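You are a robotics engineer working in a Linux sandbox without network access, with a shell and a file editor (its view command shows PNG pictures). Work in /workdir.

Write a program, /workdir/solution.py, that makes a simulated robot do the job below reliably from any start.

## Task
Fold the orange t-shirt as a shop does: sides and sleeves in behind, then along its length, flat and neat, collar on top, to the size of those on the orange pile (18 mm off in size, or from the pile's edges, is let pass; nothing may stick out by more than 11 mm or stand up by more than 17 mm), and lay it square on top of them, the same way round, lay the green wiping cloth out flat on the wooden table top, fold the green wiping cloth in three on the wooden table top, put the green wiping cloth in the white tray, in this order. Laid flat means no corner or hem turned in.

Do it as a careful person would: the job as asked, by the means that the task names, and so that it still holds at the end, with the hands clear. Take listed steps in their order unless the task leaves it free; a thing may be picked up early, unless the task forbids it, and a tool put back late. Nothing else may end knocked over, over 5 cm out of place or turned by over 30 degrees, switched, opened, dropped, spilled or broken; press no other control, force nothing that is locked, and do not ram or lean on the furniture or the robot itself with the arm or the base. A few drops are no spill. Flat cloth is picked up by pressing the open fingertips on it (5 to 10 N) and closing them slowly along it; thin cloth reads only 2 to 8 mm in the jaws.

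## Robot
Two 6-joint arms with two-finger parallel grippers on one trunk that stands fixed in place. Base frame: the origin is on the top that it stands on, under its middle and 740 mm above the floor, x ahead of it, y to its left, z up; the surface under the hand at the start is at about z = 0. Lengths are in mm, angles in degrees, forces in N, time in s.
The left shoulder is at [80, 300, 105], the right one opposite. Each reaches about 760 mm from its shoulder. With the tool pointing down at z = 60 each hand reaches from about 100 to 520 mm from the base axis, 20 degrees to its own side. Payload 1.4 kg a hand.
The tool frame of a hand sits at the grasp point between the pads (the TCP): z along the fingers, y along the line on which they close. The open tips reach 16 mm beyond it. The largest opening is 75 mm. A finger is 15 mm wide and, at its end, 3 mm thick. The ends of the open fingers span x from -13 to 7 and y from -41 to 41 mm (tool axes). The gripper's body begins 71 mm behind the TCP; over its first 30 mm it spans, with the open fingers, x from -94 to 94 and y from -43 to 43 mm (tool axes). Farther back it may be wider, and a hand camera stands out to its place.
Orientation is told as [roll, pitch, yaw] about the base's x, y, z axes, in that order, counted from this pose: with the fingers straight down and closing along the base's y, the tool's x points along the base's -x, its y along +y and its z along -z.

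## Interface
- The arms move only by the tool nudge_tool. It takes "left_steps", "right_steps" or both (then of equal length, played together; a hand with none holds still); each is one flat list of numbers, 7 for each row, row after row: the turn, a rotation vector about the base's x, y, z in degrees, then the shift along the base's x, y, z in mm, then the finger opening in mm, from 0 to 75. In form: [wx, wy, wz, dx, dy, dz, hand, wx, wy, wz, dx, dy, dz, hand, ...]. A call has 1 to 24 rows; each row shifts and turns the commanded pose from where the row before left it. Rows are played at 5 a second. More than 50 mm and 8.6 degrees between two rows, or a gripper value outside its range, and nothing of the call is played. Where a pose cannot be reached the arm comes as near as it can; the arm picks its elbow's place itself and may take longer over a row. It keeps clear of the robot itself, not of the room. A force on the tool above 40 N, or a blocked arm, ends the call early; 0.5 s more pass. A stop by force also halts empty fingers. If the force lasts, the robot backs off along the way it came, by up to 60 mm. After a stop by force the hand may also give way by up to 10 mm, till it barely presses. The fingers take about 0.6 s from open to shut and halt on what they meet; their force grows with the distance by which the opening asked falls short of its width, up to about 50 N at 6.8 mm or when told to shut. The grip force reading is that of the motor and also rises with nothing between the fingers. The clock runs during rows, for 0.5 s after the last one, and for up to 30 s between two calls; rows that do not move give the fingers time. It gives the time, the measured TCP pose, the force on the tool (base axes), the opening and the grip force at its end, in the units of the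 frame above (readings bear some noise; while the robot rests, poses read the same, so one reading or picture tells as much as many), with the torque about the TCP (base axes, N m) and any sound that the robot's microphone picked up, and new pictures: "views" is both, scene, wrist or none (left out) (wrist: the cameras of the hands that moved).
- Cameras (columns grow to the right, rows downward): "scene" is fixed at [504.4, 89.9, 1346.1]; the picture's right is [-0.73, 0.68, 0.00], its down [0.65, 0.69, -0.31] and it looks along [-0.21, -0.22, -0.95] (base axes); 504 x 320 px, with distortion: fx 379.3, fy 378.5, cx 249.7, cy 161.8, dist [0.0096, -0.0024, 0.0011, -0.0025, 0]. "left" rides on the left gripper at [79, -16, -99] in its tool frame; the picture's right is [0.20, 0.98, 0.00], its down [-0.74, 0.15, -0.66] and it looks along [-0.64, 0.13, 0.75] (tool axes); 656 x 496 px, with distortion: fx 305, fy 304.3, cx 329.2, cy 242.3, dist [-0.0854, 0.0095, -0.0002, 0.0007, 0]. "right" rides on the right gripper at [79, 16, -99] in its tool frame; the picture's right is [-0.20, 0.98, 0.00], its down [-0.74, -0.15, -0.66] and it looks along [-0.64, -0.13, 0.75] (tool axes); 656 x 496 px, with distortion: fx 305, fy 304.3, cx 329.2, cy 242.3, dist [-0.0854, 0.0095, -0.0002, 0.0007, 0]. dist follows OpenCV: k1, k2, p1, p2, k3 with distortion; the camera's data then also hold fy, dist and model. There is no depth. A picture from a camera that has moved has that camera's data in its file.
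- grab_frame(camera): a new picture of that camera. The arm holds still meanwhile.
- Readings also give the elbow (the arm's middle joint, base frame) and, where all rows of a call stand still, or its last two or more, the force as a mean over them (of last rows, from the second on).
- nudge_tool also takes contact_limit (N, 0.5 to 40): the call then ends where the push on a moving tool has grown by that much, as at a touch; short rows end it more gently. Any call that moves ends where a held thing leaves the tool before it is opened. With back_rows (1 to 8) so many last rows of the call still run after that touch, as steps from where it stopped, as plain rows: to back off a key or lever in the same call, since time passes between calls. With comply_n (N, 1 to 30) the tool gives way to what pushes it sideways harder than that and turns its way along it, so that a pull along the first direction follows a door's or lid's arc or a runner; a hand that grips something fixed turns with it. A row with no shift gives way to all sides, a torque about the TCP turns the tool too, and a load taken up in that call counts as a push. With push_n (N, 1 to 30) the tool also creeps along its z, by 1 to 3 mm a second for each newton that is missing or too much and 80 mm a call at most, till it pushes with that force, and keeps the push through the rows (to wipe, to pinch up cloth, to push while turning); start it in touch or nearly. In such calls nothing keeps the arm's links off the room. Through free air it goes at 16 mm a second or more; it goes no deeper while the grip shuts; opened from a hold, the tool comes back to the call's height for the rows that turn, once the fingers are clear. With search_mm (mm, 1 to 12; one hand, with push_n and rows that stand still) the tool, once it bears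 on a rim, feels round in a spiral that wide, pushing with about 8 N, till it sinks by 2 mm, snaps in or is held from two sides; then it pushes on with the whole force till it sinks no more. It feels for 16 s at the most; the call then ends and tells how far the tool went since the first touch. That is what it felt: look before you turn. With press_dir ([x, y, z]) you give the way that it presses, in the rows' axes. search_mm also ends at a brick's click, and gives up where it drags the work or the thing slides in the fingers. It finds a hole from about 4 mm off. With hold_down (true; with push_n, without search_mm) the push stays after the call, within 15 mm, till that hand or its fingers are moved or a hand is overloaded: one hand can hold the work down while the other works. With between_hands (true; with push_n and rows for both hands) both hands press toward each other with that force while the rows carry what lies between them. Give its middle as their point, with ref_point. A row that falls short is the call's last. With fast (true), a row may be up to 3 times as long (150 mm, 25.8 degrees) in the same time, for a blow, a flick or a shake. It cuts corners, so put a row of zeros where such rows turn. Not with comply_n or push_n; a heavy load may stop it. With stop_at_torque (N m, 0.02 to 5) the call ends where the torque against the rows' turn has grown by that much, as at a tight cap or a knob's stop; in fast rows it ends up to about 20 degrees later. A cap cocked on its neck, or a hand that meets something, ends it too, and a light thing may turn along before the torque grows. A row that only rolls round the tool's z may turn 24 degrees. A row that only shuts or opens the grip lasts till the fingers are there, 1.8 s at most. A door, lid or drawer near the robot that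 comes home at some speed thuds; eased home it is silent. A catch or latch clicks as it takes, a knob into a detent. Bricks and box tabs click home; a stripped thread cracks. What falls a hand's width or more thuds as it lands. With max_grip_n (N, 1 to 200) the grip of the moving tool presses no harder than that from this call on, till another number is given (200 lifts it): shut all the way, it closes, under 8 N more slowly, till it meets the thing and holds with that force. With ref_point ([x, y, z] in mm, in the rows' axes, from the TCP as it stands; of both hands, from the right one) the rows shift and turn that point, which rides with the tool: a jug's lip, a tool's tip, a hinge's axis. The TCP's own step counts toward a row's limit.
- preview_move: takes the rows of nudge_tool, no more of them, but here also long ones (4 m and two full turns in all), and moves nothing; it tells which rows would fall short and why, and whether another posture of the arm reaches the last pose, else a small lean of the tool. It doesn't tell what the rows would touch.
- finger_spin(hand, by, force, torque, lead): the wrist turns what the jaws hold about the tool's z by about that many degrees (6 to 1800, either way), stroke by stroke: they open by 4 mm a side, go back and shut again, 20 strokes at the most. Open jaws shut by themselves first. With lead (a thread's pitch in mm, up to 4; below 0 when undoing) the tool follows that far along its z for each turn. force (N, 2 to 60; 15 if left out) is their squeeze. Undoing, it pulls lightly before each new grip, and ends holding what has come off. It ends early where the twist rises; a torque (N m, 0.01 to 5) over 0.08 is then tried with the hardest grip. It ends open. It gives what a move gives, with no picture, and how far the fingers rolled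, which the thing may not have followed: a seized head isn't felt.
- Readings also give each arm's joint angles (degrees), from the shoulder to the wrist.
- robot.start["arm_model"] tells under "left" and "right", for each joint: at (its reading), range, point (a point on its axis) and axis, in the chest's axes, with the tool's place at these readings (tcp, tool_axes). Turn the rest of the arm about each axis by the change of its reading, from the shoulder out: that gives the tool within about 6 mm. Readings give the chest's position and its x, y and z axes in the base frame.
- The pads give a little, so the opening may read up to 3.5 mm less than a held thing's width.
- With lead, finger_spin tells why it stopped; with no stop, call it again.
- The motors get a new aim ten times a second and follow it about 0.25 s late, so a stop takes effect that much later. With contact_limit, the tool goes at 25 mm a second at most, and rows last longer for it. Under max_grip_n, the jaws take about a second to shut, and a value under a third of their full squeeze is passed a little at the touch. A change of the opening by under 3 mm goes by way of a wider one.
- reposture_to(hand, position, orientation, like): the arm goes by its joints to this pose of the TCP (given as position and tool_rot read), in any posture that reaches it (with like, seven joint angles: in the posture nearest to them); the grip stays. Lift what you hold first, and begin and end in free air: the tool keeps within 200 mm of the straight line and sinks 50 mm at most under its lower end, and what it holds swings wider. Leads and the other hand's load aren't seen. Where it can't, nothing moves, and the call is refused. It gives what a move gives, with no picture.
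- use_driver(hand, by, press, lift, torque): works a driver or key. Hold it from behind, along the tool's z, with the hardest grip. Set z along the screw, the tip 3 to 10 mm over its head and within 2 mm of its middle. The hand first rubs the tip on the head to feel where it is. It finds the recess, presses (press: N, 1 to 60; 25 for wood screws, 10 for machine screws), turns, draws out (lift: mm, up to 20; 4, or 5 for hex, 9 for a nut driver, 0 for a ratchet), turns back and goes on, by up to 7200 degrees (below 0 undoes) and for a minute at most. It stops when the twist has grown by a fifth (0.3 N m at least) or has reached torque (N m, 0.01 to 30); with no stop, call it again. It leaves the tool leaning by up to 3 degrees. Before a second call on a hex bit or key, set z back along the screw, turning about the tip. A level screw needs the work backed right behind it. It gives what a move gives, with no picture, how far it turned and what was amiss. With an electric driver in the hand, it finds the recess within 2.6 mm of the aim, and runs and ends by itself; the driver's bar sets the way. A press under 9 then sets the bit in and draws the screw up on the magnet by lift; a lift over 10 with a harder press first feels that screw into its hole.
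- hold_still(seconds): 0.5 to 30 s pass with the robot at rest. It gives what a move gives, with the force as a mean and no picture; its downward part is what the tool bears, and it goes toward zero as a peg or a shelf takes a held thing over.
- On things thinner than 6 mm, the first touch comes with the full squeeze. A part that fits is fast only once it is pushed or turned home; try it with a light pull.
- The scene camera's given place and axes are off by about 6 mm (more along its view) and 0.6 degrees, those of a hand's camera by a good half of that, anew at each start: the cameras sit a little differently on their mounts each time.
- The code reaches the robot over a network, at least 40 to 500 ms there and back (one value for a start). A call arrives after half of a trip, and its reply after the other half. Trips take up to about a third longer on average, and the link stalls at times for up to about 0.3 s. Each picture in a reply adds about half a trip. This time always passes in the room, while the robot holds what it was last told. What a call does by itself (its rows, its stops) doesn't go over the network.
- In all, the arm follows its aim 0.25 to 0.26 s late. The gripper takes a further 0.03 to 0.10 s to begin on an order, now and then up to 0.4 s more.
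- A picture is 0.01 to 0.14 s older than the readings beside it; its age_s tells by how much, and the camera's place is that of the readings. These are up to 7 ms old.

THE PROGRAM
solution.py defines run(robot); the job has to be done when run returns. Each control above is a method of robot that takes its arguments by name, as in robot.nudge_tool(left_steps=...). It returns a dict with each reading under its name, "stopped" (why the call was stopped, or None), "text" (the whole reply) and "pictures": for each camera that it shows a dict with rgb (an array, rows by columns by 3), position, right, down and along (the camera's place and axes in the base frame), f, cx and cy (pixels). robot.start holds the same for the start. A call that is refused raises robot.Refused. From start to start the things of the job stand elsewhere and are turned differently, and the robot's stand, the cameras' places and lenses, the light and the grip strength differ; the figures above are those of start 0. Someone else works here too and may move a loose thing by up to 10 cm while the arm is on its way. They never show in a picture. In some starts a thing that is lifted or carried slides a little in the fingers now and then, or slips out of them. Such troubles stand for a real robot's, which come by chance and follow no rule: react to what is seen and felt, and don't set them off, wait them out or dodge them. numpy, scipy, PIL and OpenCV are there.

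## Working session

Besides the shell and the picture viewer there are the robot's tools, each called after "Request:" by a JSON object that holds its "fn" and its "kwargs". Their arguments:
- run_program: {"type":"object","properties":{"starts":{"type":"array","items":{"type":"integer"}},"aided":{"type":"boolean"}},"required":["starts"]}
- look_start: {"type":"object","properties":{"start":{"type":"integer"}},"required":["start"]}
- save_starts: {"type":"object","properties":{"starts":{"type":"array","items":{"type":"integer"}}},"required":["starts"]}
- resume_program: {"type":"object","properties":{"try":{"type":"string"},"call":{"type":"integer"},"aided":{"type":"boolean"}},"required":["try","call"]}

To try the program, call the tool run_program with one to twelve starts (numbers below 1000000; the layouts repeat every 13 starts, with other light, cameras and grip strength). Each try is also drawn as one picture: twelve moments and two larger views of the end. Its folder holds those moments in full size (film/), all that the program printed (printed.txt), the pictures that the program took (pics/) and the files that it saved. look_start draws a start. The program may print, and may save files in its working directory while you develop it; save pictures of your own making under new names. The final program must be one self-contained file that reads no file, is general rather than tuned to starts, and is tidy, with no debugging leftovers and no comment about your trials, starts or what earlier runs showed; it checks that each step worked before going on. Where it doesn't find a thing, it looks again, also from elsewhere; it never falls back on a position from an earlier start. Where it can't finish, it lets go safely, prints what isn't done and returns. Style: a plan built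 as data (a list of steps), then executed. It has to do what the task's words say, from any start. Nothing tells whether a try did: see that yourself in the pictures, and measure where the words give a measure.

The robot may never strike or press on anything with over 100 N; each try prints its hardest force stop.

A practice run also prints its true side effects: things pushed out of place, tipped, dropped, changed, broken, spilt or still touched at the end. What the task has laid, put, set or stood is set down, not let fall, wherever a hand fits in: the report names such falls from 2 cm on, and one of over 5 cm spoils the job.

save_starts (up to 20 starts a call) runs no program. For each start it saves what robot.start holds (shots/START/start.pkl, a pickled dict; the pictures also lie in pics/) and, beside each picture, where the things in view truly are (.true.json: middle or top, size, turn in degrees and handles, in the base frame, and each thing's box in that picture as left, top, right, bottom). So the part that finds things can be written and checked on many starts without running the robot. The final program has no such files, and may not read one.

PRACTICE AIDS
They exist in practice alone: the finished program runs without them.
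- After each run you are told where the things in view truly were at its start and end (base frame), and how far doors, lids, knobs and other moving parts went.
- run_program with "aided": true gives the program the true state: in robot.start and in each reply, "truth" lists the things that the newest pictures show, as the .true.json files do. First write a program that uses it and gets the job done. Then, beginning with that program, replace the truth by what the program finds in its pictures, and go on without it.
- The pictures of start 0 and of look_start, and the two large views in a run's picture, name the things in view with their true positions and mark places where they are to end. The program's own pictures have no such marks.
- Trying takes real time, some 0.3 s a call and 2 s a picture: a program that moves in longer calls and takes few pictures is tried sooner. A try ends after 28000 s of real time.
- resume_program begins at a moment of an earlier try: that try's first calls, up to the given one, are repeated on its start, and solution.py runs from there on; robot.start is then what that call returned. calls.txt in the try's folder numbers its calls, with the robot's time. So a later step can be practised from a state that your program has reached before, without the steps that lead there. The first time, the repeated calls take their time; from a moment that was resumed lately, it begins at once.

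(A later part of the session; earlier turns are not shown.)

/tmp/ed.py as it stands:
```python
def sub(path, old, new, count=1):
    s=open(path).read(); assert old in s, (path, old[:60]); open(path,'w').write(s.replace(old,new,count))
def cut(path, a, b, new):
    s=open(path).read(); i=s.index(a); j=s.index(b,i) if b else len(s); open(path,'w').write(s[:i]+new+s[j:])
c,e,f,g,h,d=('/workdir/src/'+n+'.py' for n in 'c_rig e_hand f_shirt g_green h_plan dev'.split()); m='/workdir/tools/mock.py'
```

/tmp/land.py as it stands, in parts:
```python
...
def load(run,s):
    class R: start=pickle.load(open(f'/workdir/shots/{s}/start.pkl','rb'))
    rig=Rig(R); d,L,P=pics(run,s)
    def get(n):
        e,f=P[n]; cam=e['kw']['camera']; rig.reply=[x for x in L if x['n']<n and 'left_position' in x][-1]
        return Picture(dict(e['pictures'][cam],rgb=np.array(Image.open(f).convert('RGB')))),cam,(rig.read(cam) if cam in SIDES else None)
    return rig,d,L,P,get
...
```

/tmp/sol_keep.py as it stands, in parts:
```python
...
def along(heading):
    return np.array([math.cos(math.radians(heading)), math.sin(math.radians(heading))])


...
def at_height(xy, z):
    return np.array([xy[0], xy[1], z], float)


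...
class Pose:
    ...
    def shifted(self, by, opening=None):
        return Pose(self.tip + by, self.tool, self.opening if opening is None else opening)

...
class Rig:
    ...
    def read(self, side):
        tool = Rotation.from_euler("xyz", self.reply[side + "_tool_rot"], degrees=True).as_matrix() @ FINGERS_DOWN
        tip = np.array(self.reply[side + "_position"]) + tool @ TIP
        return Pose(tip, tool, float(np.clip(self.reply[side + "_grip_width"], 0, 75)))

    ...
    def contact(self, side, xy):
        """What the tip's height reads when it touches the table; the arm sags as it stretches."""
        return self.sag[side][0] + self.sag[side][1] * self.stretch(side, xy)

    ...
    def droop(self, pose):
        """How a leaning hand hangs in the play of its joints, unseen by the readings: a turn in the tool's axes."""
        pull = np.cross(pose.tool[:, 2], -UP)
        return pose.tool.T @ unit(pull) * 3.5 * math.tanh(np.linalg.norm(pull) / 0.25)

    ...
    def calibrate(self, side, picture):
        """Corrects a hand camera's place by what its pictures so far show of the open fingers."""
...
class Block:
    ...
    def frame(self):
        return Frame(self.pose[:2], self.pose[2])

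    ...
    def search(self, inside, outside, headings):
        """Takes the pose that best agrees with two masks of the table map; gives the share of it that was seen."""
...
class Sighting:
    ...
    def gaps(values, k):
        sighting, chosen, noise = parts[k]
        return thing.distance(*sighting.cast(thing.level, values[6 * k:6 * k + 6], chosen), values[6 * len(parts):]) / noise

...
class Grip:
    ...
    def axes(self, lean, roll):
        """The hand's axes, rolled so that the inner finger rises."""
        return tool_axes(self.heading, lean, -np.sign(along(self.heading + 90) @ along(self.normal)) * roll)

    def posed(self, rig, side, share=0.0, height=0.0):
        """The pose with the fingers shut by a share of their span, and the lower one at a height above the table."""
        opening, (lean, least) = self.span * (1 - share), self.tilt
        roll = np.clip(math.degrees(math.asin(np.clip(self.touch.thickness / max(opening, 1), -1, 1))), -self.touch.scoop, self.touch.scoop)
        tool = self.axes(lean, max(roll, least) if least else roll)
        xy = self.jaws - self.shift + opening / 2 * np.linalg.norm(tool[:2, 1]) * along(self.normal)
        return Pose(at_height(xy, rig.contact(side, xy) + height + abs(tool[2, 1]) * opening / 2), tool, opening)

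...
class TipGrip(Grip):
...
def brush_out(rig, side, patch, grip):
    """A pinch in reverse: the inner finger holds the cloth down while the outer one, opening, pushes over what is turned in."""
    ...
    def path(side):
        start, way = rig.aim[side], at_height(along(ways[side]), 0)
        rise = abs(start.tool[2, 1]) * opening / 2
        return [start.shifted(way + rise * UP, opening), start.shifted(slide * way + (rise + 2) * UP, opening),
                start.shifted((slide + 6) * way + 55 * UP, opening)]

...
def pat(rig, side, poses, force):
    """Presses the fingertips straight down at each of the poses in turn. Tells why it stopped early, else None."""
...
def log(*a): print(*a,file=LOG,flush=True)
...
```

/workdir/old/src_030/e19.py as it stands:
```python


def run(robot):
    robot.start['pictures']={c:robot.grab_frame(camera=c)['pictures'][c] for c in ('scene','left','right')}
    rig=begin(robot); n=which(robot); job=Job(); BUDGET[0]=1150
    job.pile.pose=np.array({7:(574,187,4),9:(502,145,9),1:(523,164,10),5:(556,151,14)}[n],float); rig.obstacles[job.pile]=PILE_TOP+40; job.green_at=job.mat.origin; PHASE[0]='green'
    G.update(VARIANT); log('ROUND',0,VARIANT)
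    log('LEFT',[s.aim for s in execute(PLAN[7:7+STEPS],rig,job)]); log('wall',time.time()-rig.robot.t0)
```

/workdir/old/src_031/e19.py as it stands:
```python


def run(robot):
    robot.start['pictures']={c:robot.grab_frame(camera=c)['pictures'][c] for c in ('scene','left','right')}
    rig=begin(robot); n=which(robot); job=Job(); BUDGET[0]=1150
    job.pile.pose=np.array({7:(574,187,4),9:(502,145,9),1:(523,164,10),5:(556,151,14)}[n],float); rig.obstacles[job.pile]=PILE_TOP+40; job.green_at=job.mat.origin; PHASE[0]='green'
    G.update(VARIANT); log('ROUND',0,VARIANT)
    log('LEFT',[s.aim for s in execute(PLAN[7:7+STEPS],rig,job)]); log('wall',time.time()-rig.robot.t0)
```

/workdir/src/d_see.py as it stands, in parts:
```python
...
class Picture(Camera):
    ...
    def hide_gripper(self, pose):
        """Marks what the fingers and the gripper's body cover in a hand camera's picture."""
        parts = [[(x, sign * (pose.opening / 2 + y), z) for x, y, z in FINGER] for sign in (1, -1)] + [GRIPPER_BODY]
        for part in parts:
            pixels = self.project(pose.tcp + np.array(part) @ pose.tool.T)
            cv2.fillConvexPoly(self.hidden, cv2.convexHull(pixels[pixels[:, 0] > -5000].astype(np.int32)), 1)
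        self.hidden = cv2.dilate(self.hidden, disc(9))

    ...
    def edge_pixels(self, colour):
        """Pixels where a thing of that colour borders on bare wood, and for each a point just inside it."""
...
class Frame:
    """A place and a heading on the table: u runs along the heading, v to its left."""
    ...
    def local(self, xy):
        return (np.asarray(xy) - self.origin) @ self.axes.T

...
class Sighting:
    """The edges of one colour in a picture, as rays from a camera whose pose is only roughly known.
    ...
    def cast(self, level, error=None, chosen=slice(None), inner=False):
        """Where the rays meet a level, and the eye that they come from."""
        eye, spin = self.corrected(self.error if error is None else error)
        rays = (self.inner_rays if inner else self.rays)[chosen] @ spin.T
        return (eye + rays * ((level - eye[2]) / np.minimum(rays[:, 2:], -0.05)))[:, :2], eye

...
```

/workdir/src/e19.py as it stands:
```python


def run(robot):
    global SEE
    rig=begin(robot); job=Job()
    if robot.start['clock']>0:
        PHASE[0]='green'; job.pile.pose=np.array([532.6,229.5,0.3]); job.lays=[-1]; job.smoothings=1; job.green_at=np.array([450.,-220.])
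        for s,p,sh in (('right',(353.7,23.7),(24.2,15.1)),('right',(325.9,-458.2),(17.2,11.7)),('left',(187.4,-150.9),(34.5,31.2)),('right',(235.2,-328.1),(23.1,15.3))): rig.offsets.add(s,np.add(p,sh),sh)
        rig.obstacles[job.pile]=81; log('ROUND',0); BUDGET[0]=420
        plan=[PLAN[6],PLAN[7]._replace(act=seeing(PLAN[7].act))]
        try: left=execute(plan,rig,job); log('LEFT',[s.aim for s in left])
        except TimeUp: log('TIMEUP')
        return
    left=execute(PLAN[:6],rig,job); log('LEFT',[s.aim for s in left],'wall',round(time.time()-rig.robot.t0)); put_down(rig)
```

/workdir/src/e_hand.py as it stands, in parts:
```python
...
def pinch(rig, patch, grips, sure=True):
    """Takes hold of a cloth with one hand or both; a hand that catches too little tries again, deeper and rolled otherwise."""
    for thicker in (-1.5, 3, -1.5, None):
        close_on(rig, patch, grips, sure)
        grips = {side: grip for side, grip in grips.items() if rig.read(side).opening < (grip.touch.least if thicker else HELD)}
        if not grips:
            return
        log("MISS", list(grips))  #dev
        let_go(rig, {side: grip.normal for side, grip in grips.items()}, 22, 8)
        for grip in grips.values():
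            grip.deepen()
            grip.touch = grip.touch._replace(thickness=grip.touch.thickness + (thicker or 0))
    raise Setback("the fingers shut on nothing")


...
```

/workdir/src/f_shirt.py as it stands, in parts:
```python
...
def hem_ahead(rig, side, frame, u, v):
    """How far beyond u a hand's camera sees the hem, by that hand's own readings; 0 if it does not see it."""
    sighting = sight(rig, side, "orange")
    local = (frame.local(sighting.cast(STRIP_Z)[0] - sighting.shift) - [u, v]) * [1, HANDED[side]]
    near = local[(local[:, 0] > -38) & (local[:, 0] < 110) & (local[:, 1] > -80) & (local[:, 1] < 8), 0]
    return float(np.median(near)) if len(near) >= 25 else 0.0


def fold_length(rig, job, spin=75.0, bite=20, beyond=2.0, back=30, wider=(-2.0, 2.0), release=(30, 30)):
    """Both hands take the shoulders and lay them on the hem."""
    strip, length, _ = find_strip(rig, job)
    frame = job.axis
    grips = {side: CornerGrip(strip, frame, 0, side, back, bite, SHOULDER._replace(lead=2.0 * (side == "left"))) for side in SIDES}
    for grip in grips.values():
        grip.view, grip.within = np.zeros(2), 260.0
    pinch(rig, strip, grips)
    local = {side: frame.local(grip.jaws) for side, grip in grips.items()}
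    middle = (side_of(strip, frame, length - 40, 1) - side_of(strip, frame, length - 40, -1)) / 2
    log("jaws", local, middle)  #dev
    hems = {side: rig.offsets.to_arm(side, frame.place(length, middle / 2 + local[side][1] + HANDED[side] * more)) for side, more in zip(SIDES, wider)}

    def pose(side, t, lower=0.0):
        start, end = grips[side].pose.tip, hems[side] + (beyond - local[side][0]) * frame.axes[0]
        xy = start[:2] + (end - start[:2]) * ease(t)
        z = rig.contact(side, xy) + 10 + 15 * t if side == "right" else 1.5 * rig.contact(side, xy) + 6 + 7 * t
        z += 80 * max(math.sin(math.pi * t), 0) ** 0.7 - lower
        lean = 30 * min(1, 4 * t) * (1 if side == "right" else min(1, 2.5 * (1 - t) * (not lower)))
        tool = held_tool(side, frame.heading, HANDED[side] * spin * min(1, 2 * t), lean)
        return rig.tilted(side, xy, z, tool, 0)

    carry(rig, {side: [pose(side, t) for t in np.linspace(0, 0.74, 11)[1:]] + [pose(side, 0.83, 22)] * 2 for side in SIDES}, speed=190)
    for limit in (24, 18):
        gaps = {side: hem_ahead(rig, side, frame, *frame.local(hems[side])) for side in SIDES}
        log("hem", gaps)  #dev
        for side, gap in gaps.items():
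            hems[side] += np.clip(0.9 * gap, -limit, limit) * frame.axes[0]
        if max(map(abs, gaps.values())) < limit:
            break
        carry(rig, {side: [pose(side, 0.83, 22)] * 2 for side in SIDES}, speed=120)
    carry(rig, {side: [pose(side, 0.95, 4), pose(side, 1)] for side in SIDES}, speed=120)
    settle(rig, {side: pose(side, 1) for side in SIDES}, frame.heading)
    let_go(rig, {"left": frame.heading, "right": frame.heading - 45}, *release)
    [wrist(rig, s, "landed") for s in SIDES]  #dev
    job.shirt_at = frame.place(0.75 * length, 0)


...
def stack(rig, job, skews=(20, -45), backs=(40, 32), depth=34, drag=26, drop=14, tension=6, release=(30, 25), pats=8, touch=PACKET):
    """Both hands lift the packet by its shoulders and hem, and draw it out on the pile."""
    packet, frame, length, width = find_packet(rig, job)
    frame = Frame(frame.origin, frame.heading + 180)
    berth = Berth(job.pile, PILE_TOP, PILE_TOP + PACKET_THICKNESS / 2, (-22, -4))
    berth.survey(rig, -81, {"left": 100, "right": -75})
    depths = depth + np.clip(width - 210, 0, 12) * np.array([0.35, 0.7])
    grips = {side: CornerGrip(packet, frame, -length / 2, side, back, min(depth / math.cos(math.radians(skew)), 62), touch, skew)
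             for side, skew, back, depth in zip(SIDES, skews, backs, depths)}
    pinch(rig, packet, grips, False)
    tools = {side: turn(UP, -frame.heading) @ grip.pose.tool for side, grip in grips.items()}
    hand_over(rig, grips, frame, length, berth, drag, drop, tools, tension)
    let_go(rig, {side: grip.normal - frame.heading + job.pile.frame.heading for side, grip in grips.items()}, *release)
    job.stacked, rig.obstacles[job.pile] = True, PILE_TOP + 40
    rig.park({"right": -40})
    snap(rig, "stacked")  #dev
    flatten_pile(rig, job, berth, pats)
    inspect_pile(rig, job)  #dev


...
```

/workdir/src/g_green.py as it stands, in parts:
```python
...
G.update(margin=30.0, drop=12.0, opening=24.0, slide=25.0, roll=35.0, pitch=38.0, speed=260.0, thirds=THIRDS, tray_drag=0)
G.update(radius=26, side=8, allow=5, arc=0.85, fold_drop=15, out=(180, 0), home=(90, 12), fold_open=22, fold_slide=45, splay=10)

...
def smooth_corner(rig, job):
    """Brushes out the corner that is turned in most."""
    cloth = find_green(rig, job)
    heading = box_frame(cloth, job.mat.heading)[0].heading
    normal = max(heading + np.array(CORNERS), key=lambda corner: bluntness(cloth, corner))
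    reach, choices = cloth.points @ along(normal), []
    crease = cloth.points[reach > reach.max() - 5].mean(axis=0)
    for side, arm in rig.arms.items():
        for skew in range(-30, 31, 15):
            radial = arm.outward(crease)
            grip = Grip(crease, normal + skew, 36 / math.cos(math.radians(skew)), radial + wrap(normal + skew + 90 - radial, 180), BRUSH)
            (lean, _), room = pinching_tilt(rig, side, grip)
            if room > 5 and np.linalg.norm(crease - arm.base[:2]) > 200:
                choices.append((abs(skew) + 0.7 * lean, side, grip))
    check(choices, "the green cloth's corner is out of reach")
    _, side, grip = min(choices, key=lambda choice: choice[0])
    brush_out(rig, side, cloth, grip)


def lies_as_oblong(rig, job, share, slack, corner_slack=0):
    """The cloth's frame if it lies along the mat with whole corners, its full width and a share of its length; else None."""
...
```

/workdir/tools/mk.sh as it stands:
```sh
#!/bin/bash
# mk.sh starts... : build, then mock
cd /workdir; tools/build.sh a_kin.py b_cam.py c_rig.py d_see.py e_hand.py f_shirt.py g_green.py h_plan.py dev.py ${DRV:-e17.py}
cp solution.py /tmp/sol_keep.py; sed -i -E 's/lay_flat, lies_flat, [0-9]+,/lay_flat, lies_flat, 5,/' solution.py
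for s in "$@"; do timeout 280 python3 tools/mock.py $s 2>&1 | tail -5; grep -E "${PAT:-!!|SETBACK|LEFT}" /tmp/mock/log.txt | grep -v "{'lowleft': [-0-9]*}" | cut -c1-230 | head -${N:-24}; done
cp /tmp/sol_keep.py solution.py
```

View /workdir/v/a.png

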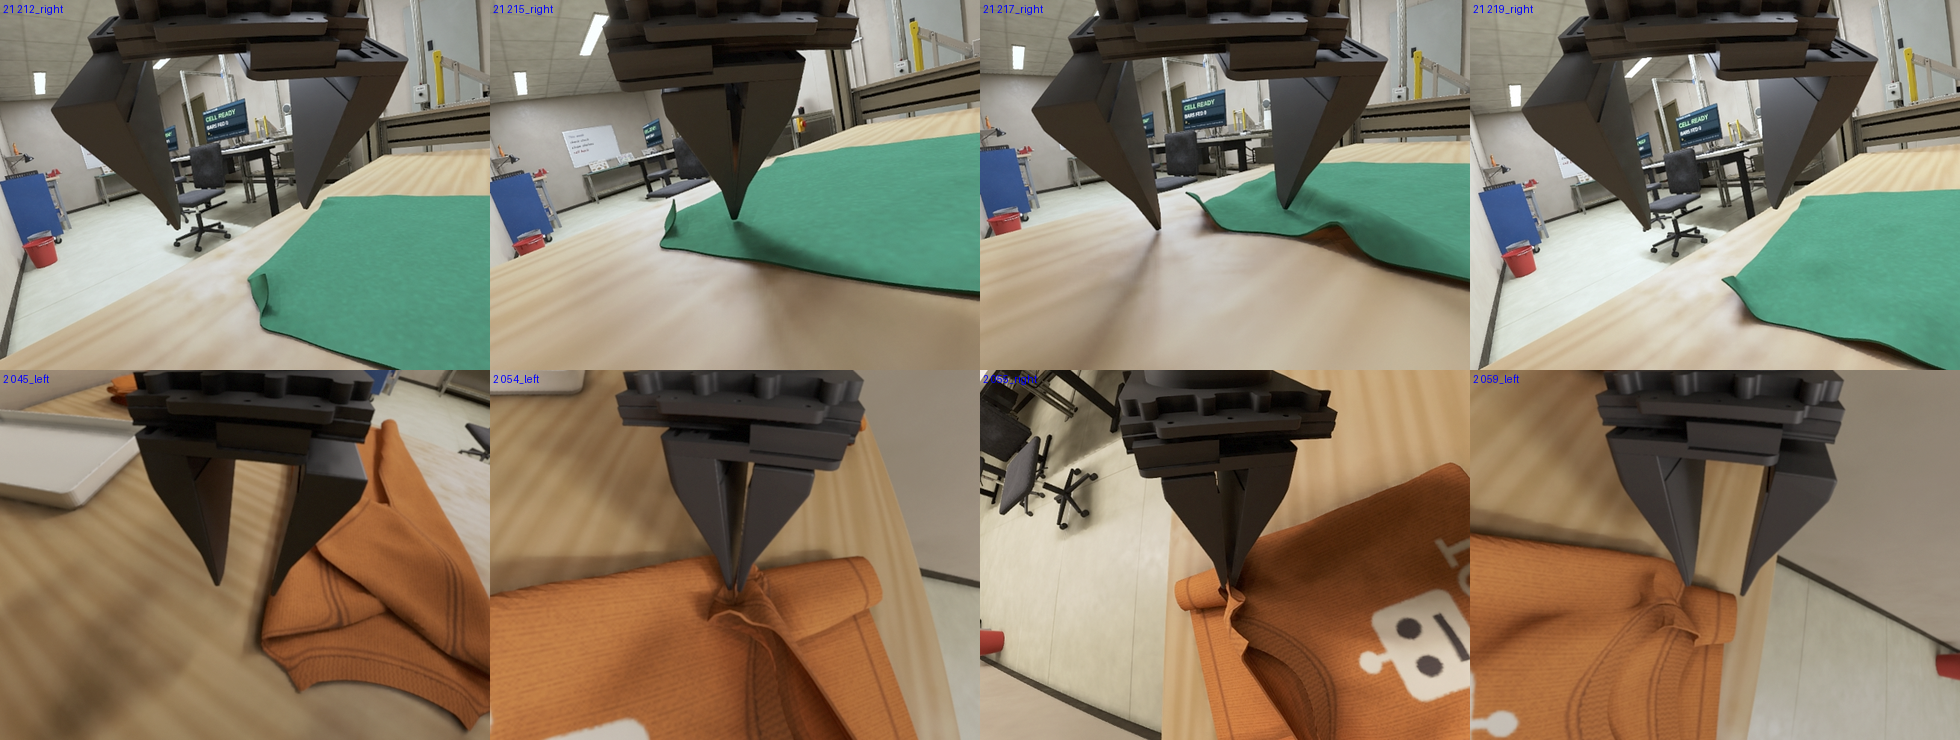

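```bash
cd /workdir; sed -n 12,99p src/d_see.py; sed -n 223,250p src/d_see.py; cat > /tmp/an/hem2.py <<'E'
import sys; sys.path.insert(0,'/tmp')
from land import *
rig,d,L,P,get=load('033',2)
print([(n,P[n][1][-14:]) for n in P if 35<n<60])
p,cam,h=get(45); rig.calibrate(cam,get(38)[0]) if 0 else None; p.hide_gripper(h)
px=p.edge_pixels('orange')[0]; im=p.rgb.copy(); im[p.hidden>0]//=3
for x,y in px.astype(int): im[y,x]=(0,0,255)
Image.fromarray(im).rotate(180).save('/workdir/v/a.png')
S=Sighting(p,'orange',h,(0,0),10,0.6*28,rig.droop(h)); F=Frame(h.tip[:2],19); loc=F.local(S.cast(7)[0]); print(h.tip,len(loc)); print(loc[(loc[:,0]>0)][::12].round().tolist())
E
python3 /tmp/an/hem2.py
```

```text
class Picture(Camera):
    """A camera's picture with its colours sorted: a score above zero means cloth of that colour."""

    def __init__(self, picture):
        super().__init__(picture)
        smooth = cv2.GaussianBlur(self.rgb.astype(np.float32), (0, 0), 0.6)
        logs = np.log(smooth + 6)
        self.bright = smooth.max(axis=2)
        self.red, self.yellow = logs[..., 0] - logs[..., 1], logs[..., 1] - logs[..., 2]
        warm = self.red[(self.bright > 70) & (self.yellow > 0.2) & (self.red > 0.05)]
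        split = 0.38
        for _ in range(4):
            low, high = warm[warm < split], warm[warm >= split]
            if min(len(low), len(high)) > 500:
                split = float(np.clip((np.median(low) + np.median(high)) / 2, 0.32, 0.44))
        lit = np.percentile(self.bright[self.yellow > 0.2], 70) if len(warm) else 150
        split = split + 0.28 * np.maximum(1 - self.bright / lit, 0)
        self.wood = (self.red > -0.2) & (self.red < split) & (self.yellow > 0.1) & (self.bright > 35)
        tone = np.median((self.red + self.yellow)[self.wood & (self.yellow > 0.22)]) if self.wood.any() else 0.5
        grey = np.minimum(0.62 * tone - self.red - self.yellow, self.red + 0.2)
        white = np.minimum(grey, self.bright / 80 - 1)
        orange = np.minimum(self.red - split, self.yellow - 0.25)
        enclosed = cv2.morphologyEx(cv2.morphologyEx((orange > 0).astype(np.uint8), cv2.MORPH_OPEN, disc(1)), cv2.MORPH_CLOSE, disc(12))
        printed = ndimage.binary_fill_holes(enclosed) & (cv2.dilate((white > -0.2 * tone).astype(np.uint8), disc(3)) > 0)
        self.score = {"orange": np.where(printed, np.maximum(orange, 0.1), orange), "green": -0.2 - self.red,
                      "white": np.minimum(grey, self.bright / 35 - 1)}
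        self.hidden = np.zeros(self.wood.shape, np.uint8)

    def hide_gripper(self, pose):
        """Marks what the fingers and the gripper's body cover in a hand camera's picture."""
        parts = [[(x, sign * (pose.opening / 2 + y), z) for x, y, z in FINGER] for sign in (1, -1)] + [GRIPPER_BODY]
        for part in parts:
            pixels = self.project(pose.tcp + np.array(part) @ pose.tool.T)
            cv2.fillConvexPoly(self.hidden, cv2.convexHull(pixels[pixels[:, 0] > -5000].astype(np.int32)), 1)
        self.hidden = cv2.dilate(self.hidden, disc(9))

    def mount_error(self, hand):
        """How far a hand camera sits from its given place, in the tool's axes, going by the fingertips; None if they are unclear."""
        normals, ends = [], []
        for sign in (1, -1):
            end, inside = (hand.tcp + hand.tool @ [x, sign * (hand.opening / 2 + y), z] for x, y, z in ((5, 1.5, 16), (-6, 5, -8)))
            expected, seed = self.project([end, inside])
            col, row = seed.astype(int)
            dark = self.bright < 0.6 * self.bright[row, col] + 0.4 * np.percentile(self.bright[row - 45:row + 45, col - 45:col + 45], 75)
            labels = ndimage.label(cv2.morphologyEx(dark.astype(np.uint8), cv2.MORPH_OPEN, disc(2)))[0]
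            finger = np.argwhere((labels == labels[row, col]) & dark)[:, ::-1]
            near = finger[np.linalg.norm(finger - expected, axis=1) < 32]
            if len(near) < 100:
                return None
            reach = near @ unit(expected - seed)
            tip = near[reach > reach.max() - 2].mean(axis=0)
            if np.mean(np.linalg.norm(finger - tip, axis=1) < 10) * len(finger) > 125:
                return None
            ray = unit(self.rays(tip)[0])
            normals.append(np.eye(3) - np.outer(ray, ray))
            ends.append(end)
        eye = np.linalg.solve(sum(normals), sum(normal @ end for normal, end in zip(normals, ends)))
        sound = np.linalg.norm(normals[0] @ (eye - ends[0])) < 0.5 and np.linalg.norm(eye - self.position) < 16
        return (eye - self.position) @ hand.tool if sound else None

    def hide_arm(self, skeleton):
        radii = 55 * self.focal[0] / np.linalg.norm(skeleton - self.position, axis=1)
        for pixel, radius in zip(self.project(skeleton), radii):
            cv2.circle(self.hidden, (int(pixel[0]), int(pixel[1])), int(radius), 1, -1)

    def mapped(self, mask, level):
        """A mask of the picture on the table map, without what the robot hides."""
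        return TABLE.draw(self, (mask & (self.hidden == 0)).astype(np.uint8), level, cv2.INTER_NEAREST) > 0

    def patches(self, colour, level, least_area, within=True):
        """The areas of that colour on the table map, largest first."""
        mask = ((TABLE.draw(self, self.score[colour], level) > 0) & within).astype(np.uint8)
        labels, _ = ndimage.label(cv2.morphologyEx(mask, cv2.MORPH_OPEN, disc(1)))
        areas = np.bincount(labels.ravel())[1:] * TABLE.cell ** 2
        return [Patch(labels == k + 1, colour, level) for k in np.argsort(-areas) if areas[k] >= least_area]

    def edge_pixels(self, colour):
        """Pixels where a thing of that colour borders on bare wood, and for each a point just inside it."""
        cloth = cv2.morphologyEx(ndimage.binary_fill_holes(self.score[colour] > 0).astype(np.uint8), cv2.MORPH_OPEN, disc(2))
        wood = self.wood | ((colour == "green") & (self.red > 0.2) & (self.yellow > 0.1))
        wood = cv2.morphologyEx((wood & (cloth == 0)).astype(np.uint8), cv2.MORPH_OPEN, disc(2))
        dark = cv2.dilate(((self.bright < 40) & (self.red < 0.45) & (cloth == 0)).astype(np.uint8), disc(5)) * (colour != "green")
        rim = (cloth > cv2.erode(cloth, disc(1))) & (cv2.dilate(wood, disc(3)) > 0) & (dark == 0) & (self.hidden == 0)
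        rows, cols = np.nonzero(rim)
        pixels, slopes = np.column_stack([cols, rows]).astype(float), np.gradient(cv2.GaussianBlur(cloth.astype(np.float32), (0, 0), 3))
        return pixels, pixels + 20 * np.column_stack([slope[rows, cols] for slope in slopes[::-1]])


class Sighting:
    """The edges of one colour in a picture, as rays from a camera whose pose is only roughly known.

    A hand camera's error is a shift, which takes the hand's readings to the map, and a turn in the tool's axes about its tip.
    """

    def __init__(self, picture, colour, hand=None, shift=(0, 0), spread=0.0, sag=0.0, skew=(0, 0, 0)):
        self.rays, self.inner_rays = (picture.rays(pixels) if len(pixels) else np.zeros((0, 3)) for pixels in picture.edge_pixels(colour))
        self.picture, self.position, self.spread, self.fit = picture, picture.position, spread, 0.0
        self.pivot, self.axes = (picture.position, np.eye(3)) if hand is None else (hand.tip, hand.tool)
        self.error = np.array([*shift, -sag, *skew], float)
        self.doubt = np.full(6, 1e-3) if hand is None else np.array([spread, spread, 3.0, 1.7, 1.7, 3.0])

    @property
    def shift(self):
        return self.error[:2]

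    def corrected(self, error):
        """The camera's place with that error, and by how much it is turned."""
        spin = Rotation.from_rotvec(self.axes @ error[3:], degrees=True).as_matrix()
        return self.pivot + error[:3] + spin @ (self.position - self.pivot), spin

    def cast(self, level, error=None, chosen=slice(None), inner=False):
        """Where the rays meet a level, and the eye that they come from."""
        eye, spin = self.corrected(self.error if error is None else error)
        rays = (self.inner_rays if inner else self.rays)[chosen] @ spin.T
        return (eye + rays * ((level - eye[2]) / np.minimum(rays[:, 2:], -0.05)))[:, :2], eye

[(36, '/043_scene.png'), (38, 's/045_left.png'), (39, '/046_right.png'), (45, 's/054_left.png'), (46, '/055_right.png'), (50, 's/059_left.png'), (51, '/061_right.png'), (53, '/063_scene.png'), (58, '/070_scene.png')]
[577.3 -94.7  82. ] 778
[[206.0, -194.0], [206.0, -185.0], [204.0, -174.0], [204.0, -164.0], [203.0, -154.0], [201.0, -143.0], [200.0, -133.0], [200.0, -123.0], [198.0, -112.0], [196.0, -102.0], [196.0, -91.0], [194.0, -81.0], [194.0, -70.0], [192.0, -59.0], [191.0, -48.0], [198.0, -40.0], [218.0, -35.0], [227.0, -25.0], [228.0, -13.0], [227.0, -1.0], [71.0, 19.0], [83.0, 19.0], [85.0, 20.0], [99.0, 21.0], [112.0, 21.0], [129.0, 22.0], [133.0, 22.0], [218.0, 18.0], [148.0, 23.0], [163.0, 23.0], [212.0, 22.0], [188.0, 23.0]]
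```

View /workdir/v/a.png

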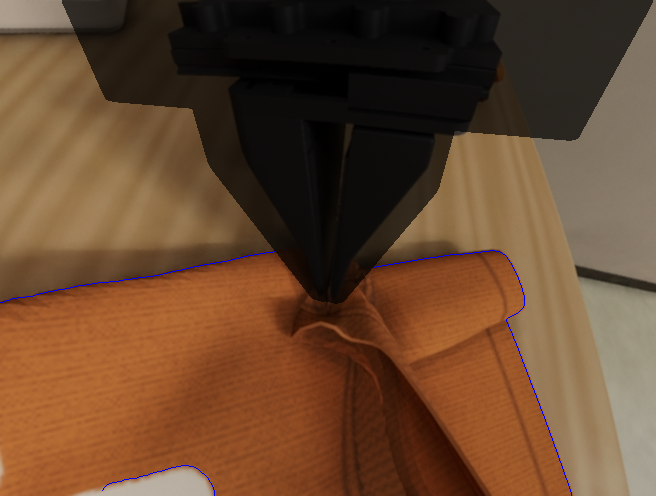

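```bash
cd /workdir; cat > /tmp/an/fl.py <<'E'
import sys,re,glob,numpy as np
num=lambda s:np.array([float(x) for x in s.split()])
for run in sys.argv[1:]:
  for f in sorted(glob.glob(f'/workdir/runs/{run}_start*/log.txt')):
    t=open(f).read(); t=t[t.index('STEP fold the shirt along'):]; t=t[:t.index('STEP',10)]; o=f.split('/')[3][:3]+' '+f.split('/')[3][9:].ljust(2)
    for l in t.splitlines():
        if l.startswith('reg left'): o+=' regz %5.1f'%num(re.findall(r'\[([^]]*)\]',l)[2])[2]
        m=re.search(r' (shut|held|carry|settled) .*?\|l \[([^]]*)\] err\[([^]]*)\]',l)
        if m: p,e=num(m.group(2)),num(m.group(3)); o+=f" {m.group(1)[:2]} r{np.hypot(p[0]-60,p[1]-300):.0f} z{p[2]:.0f}"+(f"({e[2]:+.0f})" if m.group(1)!='shut' else '')
        if l.startswith('hem'): o+=' hem '+','.join('%.0f'%float(x) for x in re.findall(r'-?\d+\.\d+',l))
        if l.startswith('TRUTH'):
            T=eval(l[l.index('{'):]); c=np.array(T['own_corners'])[:2,:2]; v=(c[0]-c[1])/np.linalg.norm(c[0]-c[1]); u=np.array([v[1],-v[0]]); n=np.array(T['neck'][:2])-c.mean(0); res=f" => neck u{n@u:+.0f} v{n@v:+.0f}"
        if l.startswith('packet'): pk=l.split(']')[1]
    print(o,res,pk)
E
python3 /tmp/an/fl.py 033 031
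```

```text
033 13 regz  -7.8 sh r505 z15 he r502 z24(+2) ca r637 z76(+3) hem 7,-13 ca r664 z57(+7) se r673 z56(+6)  => neck u+8 v+7  7.3 242 215 0.96
033 2  regz  -7.6 sh r544 z14 he r547 z34(+12) ca r651 z82(+16) hem 0,-13 ca r666 z52(+10) se r683 z65(+23)  => neck u-27 v+22  13.1 254 210 0.96
033 25 regz  -6.5 sh r500 z9 he r502 z19(+2) ca r630 z67(+8) hem 10,-2 ca r656 z36(+3) se r664 z36(+3)  => neck u+7 v-3  17.5 245 211 0.96
033 3  regz  -2.8 sh r495 z11 he r494 z19(+1) ca r645 z65(+0) hem -22,-12 ca r653 z46(+7) se r661 z42(+3)  => neck u+3 v+3  14.4 244 214 0.97
033 30 regz  -6.2 sh r528 z10 he r530 z21(+3) ca r624 z67(+8) hem 7,-9 ca r646 z38(+4) se r657 z40(+6)  => neck u-0 v+25  14.8 244 218 0.96
033 31 regz  -5.6 sh r512 z10 he r508 z17(-1) ca r627 z65(+4) hem -6,-3 ca r642 z44(+8) se r648 z43(+8)  => neck u-1 v+9  19.8 240 219 0.98
033 32 regz  -0.9 sh r507 z-0 he r508 z4(-6) ca r631 z49(+10) hem -12,-8 ca r647 z23(+11) se r649 z6(-5) se r654 z14(+3)  => neck u+2 v+19  18.0 240 220 0.97
033 34 regz  -6.3 sh r505 z12 he r502 z17(-2) ca r628 z68(+3) hem -4,-16 ca r650 z50(+9) se r663 z54(+13)  => neck u+10 v+14  14.5 240 210 0.97
033 37 regz  -1.5 sh r506 z4 he r508 z10(-4) ca r636 z50(+2) hem -11,-5 ca r653 z37(+11) se r656 z28(+3) se r660 z30(+5)  => neck u-8 v+13  21.2 248 214 0.96
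033 42 regz  -5.7 sh r492 z10 he r488 z17(-1) ca r646 z68(+4) hem -20,-13 ca r656 z45(+7) se r663 z44(+5)  => neck u+5 v+5  10.3 244 226 0.96
033 7  regz  -5.2 sh r528 z8 he r528 z15(-2) ca r638 z59(+4) hem -11,-10 ca r652 z36(+7) se r661 z35(+5)  => neck u+5 v-9  20.7 241 216 0.97
033 9  regz  -7.6 sh r520 z16 he r520 z25(+2) ca r637 z78(+6) hem -5,-24 ca r656 z51(+3) se r670 z56(+8)  => neck u+2 v+5  9.8 243 209 0.97
031 13 regz  -8.5 sh r505 z15 he r504 z25(+3) ca r640 z69(+8) hem 12,-13 ca r667 z43(+7) se r679 z56(+20) se r673 z35(-0)  => neck u-6 v+11  6.5 239 212 0.99
031 2  regz  -8.0 sh r543 z14 he r542 z26(+5) ca r655 z59(+2) hem 102,-10 ca r669 z65(+8) hem 27,3 ca r680 z56(-1) ca r707 z52(+20) se r711 z45(+13) se r720 z58(+26)  => neck u-23 v+31  -2.4 247 215 0.96
031 21 regz  -6.1 sh r501 z12 he r498 z20(+0) ca r620 z63(+5) hem 13,-8 ca r650 z37(+5) se r662 z45(+13) se r659 z37(+5)  => neck u+5 v+20  6.8 232 211 0.98
031 25 regz  -5.5 sh r499 z9 he r500 z16(-1) ca r628 z53(-0) hem 9,0 ca r656 z32(+5) se r662 z32(+5) se r666 z33(+6)  => neck u+5 v+25  16.3 245 216 0.97
031 27 regz  -9.8 sh r529 z17 he r527 z31(+7) ca r632 z54(-8) hem 5,-5 ca r654 z44(+7) se r671 z54(+17) se r667 z35(-1)  => neck u-4 v+10  19.9 233 207 0.98
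031 30 regz  -6.5 sh r533 z10 he r532 z21(+3) ca r617 z55(+2) hem 9,-8 ca r643 z42(+15) se r647 z34(+8)  => neck u-1 v+31  15.8 241 221 0.97
031 31 regz  -5.9 sh r512 z11 he r514 z22(+3) ca r623 z61(+6) hem -5,-2 ca r638 z34(+6) se r648 z34(+5)  => neck u-2 v+18  18.5 241 227 0.97
031 32 regz  -1.2 sh r507 z-0 he r507 z2(-7) ca r627 z49(+8) hem -15,-9 ca r639 z21(+6) se r646 z25(+10)  => neck u+1 v+16  22.8 238 223 0.97
031 36 regz  -5.4 sh r521 z7 he r521 z16(+0) ca r630 z58(+8) hem -16,-10 ca r640 z30(+6) se r649 z31(+7)  => neck u+3 v+11  19.1 239 211 0.98
031 42 regz  -4.1 sh r494 z10 he r491 z19(+1) ca r642 z60(+4) hem -21,-14 ca r651 z34(+5) se r658 z36(+6)  => neck u+10 v+9  12.7 246 219 0.95
031 46 regz  -6.2 sh r522 z8 he r519 z12(-4) ca r650 z55(+4) hem -9,-14 ca r668 z36(+11) se r677 z31(+6)  => neck u+1 v+4  14.2 236 208 0.98
031 48 regz  -7.4 sh r513 z15 he r509 z21(-1) ca r653 z71(+10) hem 3,-21 ca r674 z47(+12) se r690 z60(+25) se r686 z40(+5)  => neck u+13 v+7  7.8 237 213 0.98
```

```bash
cd /workdir; cat > /tmp/an/miss.py <<'E'
import sys,re,glob,numpy as np
num=lambda s:np.array([float(x) for x in s.split()])
for run in sys.argv[1:]:
  for f in sorted(glob.glob(f'/workdir/runs/{run}_start*/log.txt')):
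    t=open(f).read()
    if 'ROUND' not in t: continue
    seq={'l':[],'r':[]}; out=[]; E={}; Z={}; prev=''
    for l in t.split('ROUND',1)[1].splitlines():
        if l.startswith('edge'): s=l.split()[1][0]; m=re.search(r'head (-?\d+) tilt \((\d+), (\d+)\) normal (-?\d+)',l); h,le,_,n=map(int,m.groups()); E[s]=f"h{h}{'+' if np.sin(np.radians(n-h))>0 else '-'}l{le}"+('N' if 'None' in l else '')
        if ' shut ' in l:
            for s,p,F in re.findall(r'\|([lr]) \[([^]]*)\][^|]* F\[([^]]*)\]',l): p=num(p); Z[s]=f"r{np.hypot(p[0]-60,p[1]-(300 if s=='l' else -300)):.0f}F{num(F)[2]:.0f}"
        if ' held ' in l:
            for s,w in re.findall(r'\|([lr]) [^|]* w(-?[\d.]+)',l): seq[s].append((float(w),E[s]+Z[s]))
        if ' carry ' in l or l.startswith('STEP'):
            for s in seq:
                if len(seq[s])>1: out.append(f"{s}:{seq[s][0][1]} "+'/'.join(str(w) for w,_ in seq[s]))
                seq[s]=[]
    if out: print(f.split('/')[3][:3],f.split('/')[3][9:],' | '.join(out))
E
python3 /tmp/an/miss.py 031 026
```

```text
031 13 r:h-88-l0r301F7 0.0/3.9
031 2 r:h30+l0r213F9 0.4/2.2 | r:h-92-l0r336F3 0.0/1.7 | l:h-81-l21r541F5 2.8/2.8 | r:h-84-l0r293F3 1.7/0.1 | r:h-65-l0r230F3 1.2/2.2 | r:h-79-l0r276F4 0.9/2.0 | r:h-76-l0r430F4 1.1/2.1 | l:h-119-l24r511F6 0.4/0.1/0.2/0.0 | r:h63+l0r311F9 0.1/1.8 | r:h-91-l6r454F4 0.6/2.0 | r:h51+l33r367F7 0.0/0.0/0.2/2.1 | r:h2+l33r592F9 0.0/6.6 | r:h-17+l0r231F10 0.2/2.6 | r:h-89-l9r456F6 1.1/2.0
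031 27 l:h-82-l18r514F5 1.1/2.5
031 30 r:h-6-l0r258F6 1.4/3.0 | r:h7-l0r234F5 1.8/3.1
031 31 r:h-83-l0r333F10 1.3/5.3 | r:h-71+l0r404F7 0.0/1.6 | l:h-84-l24r538F5 0.1/2.9
031 32 r:h-60-l0r329F8 0.8/4.1 | r:h-96-l0r428F5 0.0/2.8 | l:h-10+l30r542F6 0.0/2.8 | r:h20-l39r599F8 0.0/2.9 | r:h39-l36r587F10 0.0/9.0 | l:h-13+l39r552F9 0.0/2.1
031 36 l:h-11+l39r571F7 0.1/0.8/0.3/3.5 | r:h-94-l0r412F5 0.9/1.7 | l:h-78-l18r510F6 0.0/0.0/2.9 | l:h-30+l27r547F6 0.2/2.7
031 42 r:h-111-l0r331F7 0.0/5.1 | r:h11+l0r194F4 0.1/2.9 | l:h-84-l39r609F7 0.0/4.2 | l:h2+l30r523F7 0.0/2.1 | r:h-103-l0r420F5 0.0/2.2 | r:h-49-l0r337F6 1.3/2.0
031 46 r:h41+l0r198F3 0.0/0.2/0.4/0.0 | r:h19-l0r343F7 1.4/3.2 | r:h2+l0r221F4 0.0/0.2/0.0/2.3 | r:h-71-l12r476F4 0.0/2.2 | r:h18-l39r580F6 0.2/0.0/2.6 | r:h-81-l0r246F4 0.0/2.1
031 48 r:h7-l0r239F5 1.8/8.1
026 14 l:h-19+l24r532F9 0.1/2.2
026 16 l:h-6+l24r513F8 0.0/3.0 | r:h-86-l0r300F5 0.2/0.0/0.0/0.0
026 17 l:h-17+l24r531F7 0.1/0.1/2.1 | r:h4-l33r583F8 0.1/2.3
026 18 r:h-4+l0r252F5 1.1/1.6
026 2 r:h97+l24r411F6 0.1/1.8 | r:h-76-l0r319F2 0.3/2.0 | r:h-75-l0r416F3 1.3/2.1 | r:h-25-l36r552F6 0.0/3.0
026 21 l:h-37+l24r535F8 0.0/2.1 | l:h-23+l30r546F7 0.2/2.1 | l:h-26+l36r577F8 0.1/1.1/3.8
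026 22 r:h-88-l0r294F2 1.0/2.5
026 23 l:h-14+l24r516F7 0.1/2.4
026 24 l:h-2+l24r511F6 0.1/0.0/2.4 | r:h-86+l0r409F8 1.0/1.8 | r:h-19+l0r307F6 1.3/1.8
026 32 r:h-60-l0r326F8 0.2/8.1 | l:h-11+l30r532F4 0.0/0.2/1.0/2.3 | r:h34+l0r266F5 0.0/3.2 | r:h20-l39r607F9 1.1/2.6 | l:h-27+l33r553F8 0.0/1.4 | l:h-95-l36r545F10 0.2/2.5 | l:h-82-l30r560F6 0.4/2.1
026 33 r:h-74-l0r254F5 0.1/1.8 | r:h-64-l21r505F4 0.1/2.0 | r:h80+l0r210F4 0.8/3.3 | r:h-82-l0r315F4 1.2/2.0 | l:h-79-l21r535F5 2.0/2.0 | r:h-75-l0r255F4 2.0/0.1
```

```bash
cd /workdir; for s in 32 13 25 27 30 31 36 42 46 48; do sed -n '/STEP put the green/,$p' runs/031_start$s/log.txt | grep "^edge" | head -2 | python3 -c "
import sys,re,numpy as np
o=[]
for l in sys.stdin:
    a=[np.array([float(x) for x in t.split()]) for t in re.findall(r'\[([^]]*)\]',l)]; h=np.radians(float(re.search(r'head (-?\d+)',l).group(1)))
    o.append(None if 'None' in l else (np.array([[np.cos(h),np.sin(h)],[-np.sin(h),np.cos(h)]])@(a[1]-a[0])).round().tolist())
print($s,o)"; done
cat > /tmp/p3.py <<'E'
exec(open('/tmp/ed.py').read())
sub(e,"grip.touch._replace(thickness=grip.touch.thickness + (thicker or 0))","grip.touch._replace(thickness=grip.touch.thickness + (thicker or 0), force=grip.touch.force + 1)")
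sub(e,"tries again, deeper and rolled otherwise.","tries again: deeper, harder and rolled otherwise.")
sub(f,"(-22, -4))","(-20, -4))")
sub(f,"(local[:, 0] < 110)","(local[:, 0] < 170)")
sub(f,'''    def pose(side, t, lower=0.0):
        start, end =''','''    raised = 0.0

    def pose(side, t, lower=0.0):
        start, end =''')
sub(f,'''else 1.5 * rig.contact(side, xy) + 6 + 7 * t
''','''else 1.5 * rig.contact(side, xy) + 6 + 7 * t + raised
''')
sub(f,'''        for side, gap in gaps.items():
            hems[side] += np.clip(0.9 * gap, -limit, limit) * frame.axes[0]
        if max(map(abs, gaps.values())) < limit:
''','''        sunk = max(gaps["left"] - gaps["right"] - 20, 0)
        raised += min(0.45 * sunk, 40)
        for side, gap in gaps.items():
            hems[side] += np.clip(0.9 * (gap - sunk * (side == "left")), -limit, limit) * frame.axes[0]
        if max(map(abs, gaps.values())) < limit:
''')
sub(f,'''    """Both hands take the shoulders and lay them on the hem."""''','''    """Both hands take the shoulders and lay them on the hem.

    If the hem seems farther off to the left hand than to the right one, the outstretched left arm hangs lower than it reads.
    """''')
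sub(g,"home=(90, 12)","home=(45, 24)")
sub(g,'''    brush_out(rig, side, cloth, grip)
''','''    brush_out(rig, side, cloth, grip)
    shut = grip.posed(rig, side, 1)
    pat(rig, side, [shut.shifted(at_height((grip.bite + 3) * along(grip.normal), 0))], 9)
''')
E
python3 /tmp/p3.py; DRV=e19.py PAT='!!|SETBACK|LEFT' tools/mk.sh 2
```

```text
32 [[-1.0, -0.0], [8.0, -0.0]]
13 [[0.0, -0.0], [4.0, -0.0]]
25 [[-0.0, 1.0], [4.0, 0.0]]
27 [[2.0, -2.0], [2.0, -1.0]]
30 [[7.0, 0.0], [0.0, -1.0]]
31 [[7.0, -0.0], [0.0, -1.0]]
36 [[1.0, -0.0], [6.0, -1.0]]
42 [[1.0, -1.0], [5.0, -0.0]]
46 [[5.0, 0.0], [-0.0, -1.0]]
48 [[3.0, -1.0], [4.0, 2.0]]
built
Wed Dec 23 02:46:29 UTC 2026
clock 139.79999999999995 cpu 10.65911635
LEFT [] wall 9
```

Request:
{"fn": "resume_program", "kwargs": {"try": "031_start21", "call": 172, "aided": true}}

```text
start 21: the program ran to its end; ended at 334 s after 15 calls; force stops 0; side effects: none; picture: runs/035_start21/film.png
truly, at the start (base frame, mm): orange t-shirt middle [401.0, -233.0, 2.0], its own corners (two of the hem, then the upper outer ends) [[662.0, -52.0, 2.0], [659.0, -417.0, 3.0], [272.0, -506.0, 3.0], [276.0, 42.0, 3.0]], the middle of its top edge [177.0, -231.0, 2.0], 100% lying open; green wiping cloth middle [136.0, -647.0, 18.0], its own corners [[155.0, -756.0, 9.0], [110.0, -717.0, 1.0], [3.0, -608.0, 6.0], [206.0, -686.0, 6.0]], 27% lying open; wooden table top top [290.0, -159.0, 0.0], turned 90.0 degrees; wiper tray top [240.0, 226.0, 4.0], turned 90.0 degrees; folded orange t-shirt middle [500.0, 212.0, 31.0], turned 91.0 degrees; folded orange t-shirt middle [502.0, 220.0, 10.0], turned 89.0 degrees; white tray middle [240.0, 226.0, 13.0], turned 90.0 degrees
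truly, at the end (base frame, mm): orange t-shirt middle [519.0, 211.0, 54.0], its own corners (two of the hem, then the upper outer ends) [[415.0, 135.0, 48.0], [402.0, 280.0, 47.0], [529.0, 188.0, 46.0], [512.0, 256.0, 58.0]], the middle of its top edge [399.0, 190.0, 50.0], 27% lying open; green wiping cloth middle [441.0, -235.0, 2.0], its own corners [[232.0, -146.0, 1.0], [278.0, -393.0, 9.0], [655.0, -321.0, 2.0], [596.0, -84.0, 18.0]], 99% lying open; wooden table top top [290.0, -159.0, 0.0], turned 90.0 degrees; wiper tray top [240.0, 226.0, 4.0], turned 90.0 degrees; white tray middle [240.0, 226.0, 13.0], turned 90.0 degrees; folded orange t-shirt middle [500.0, 212.0, 31.0], turned 91.0 degrees
```

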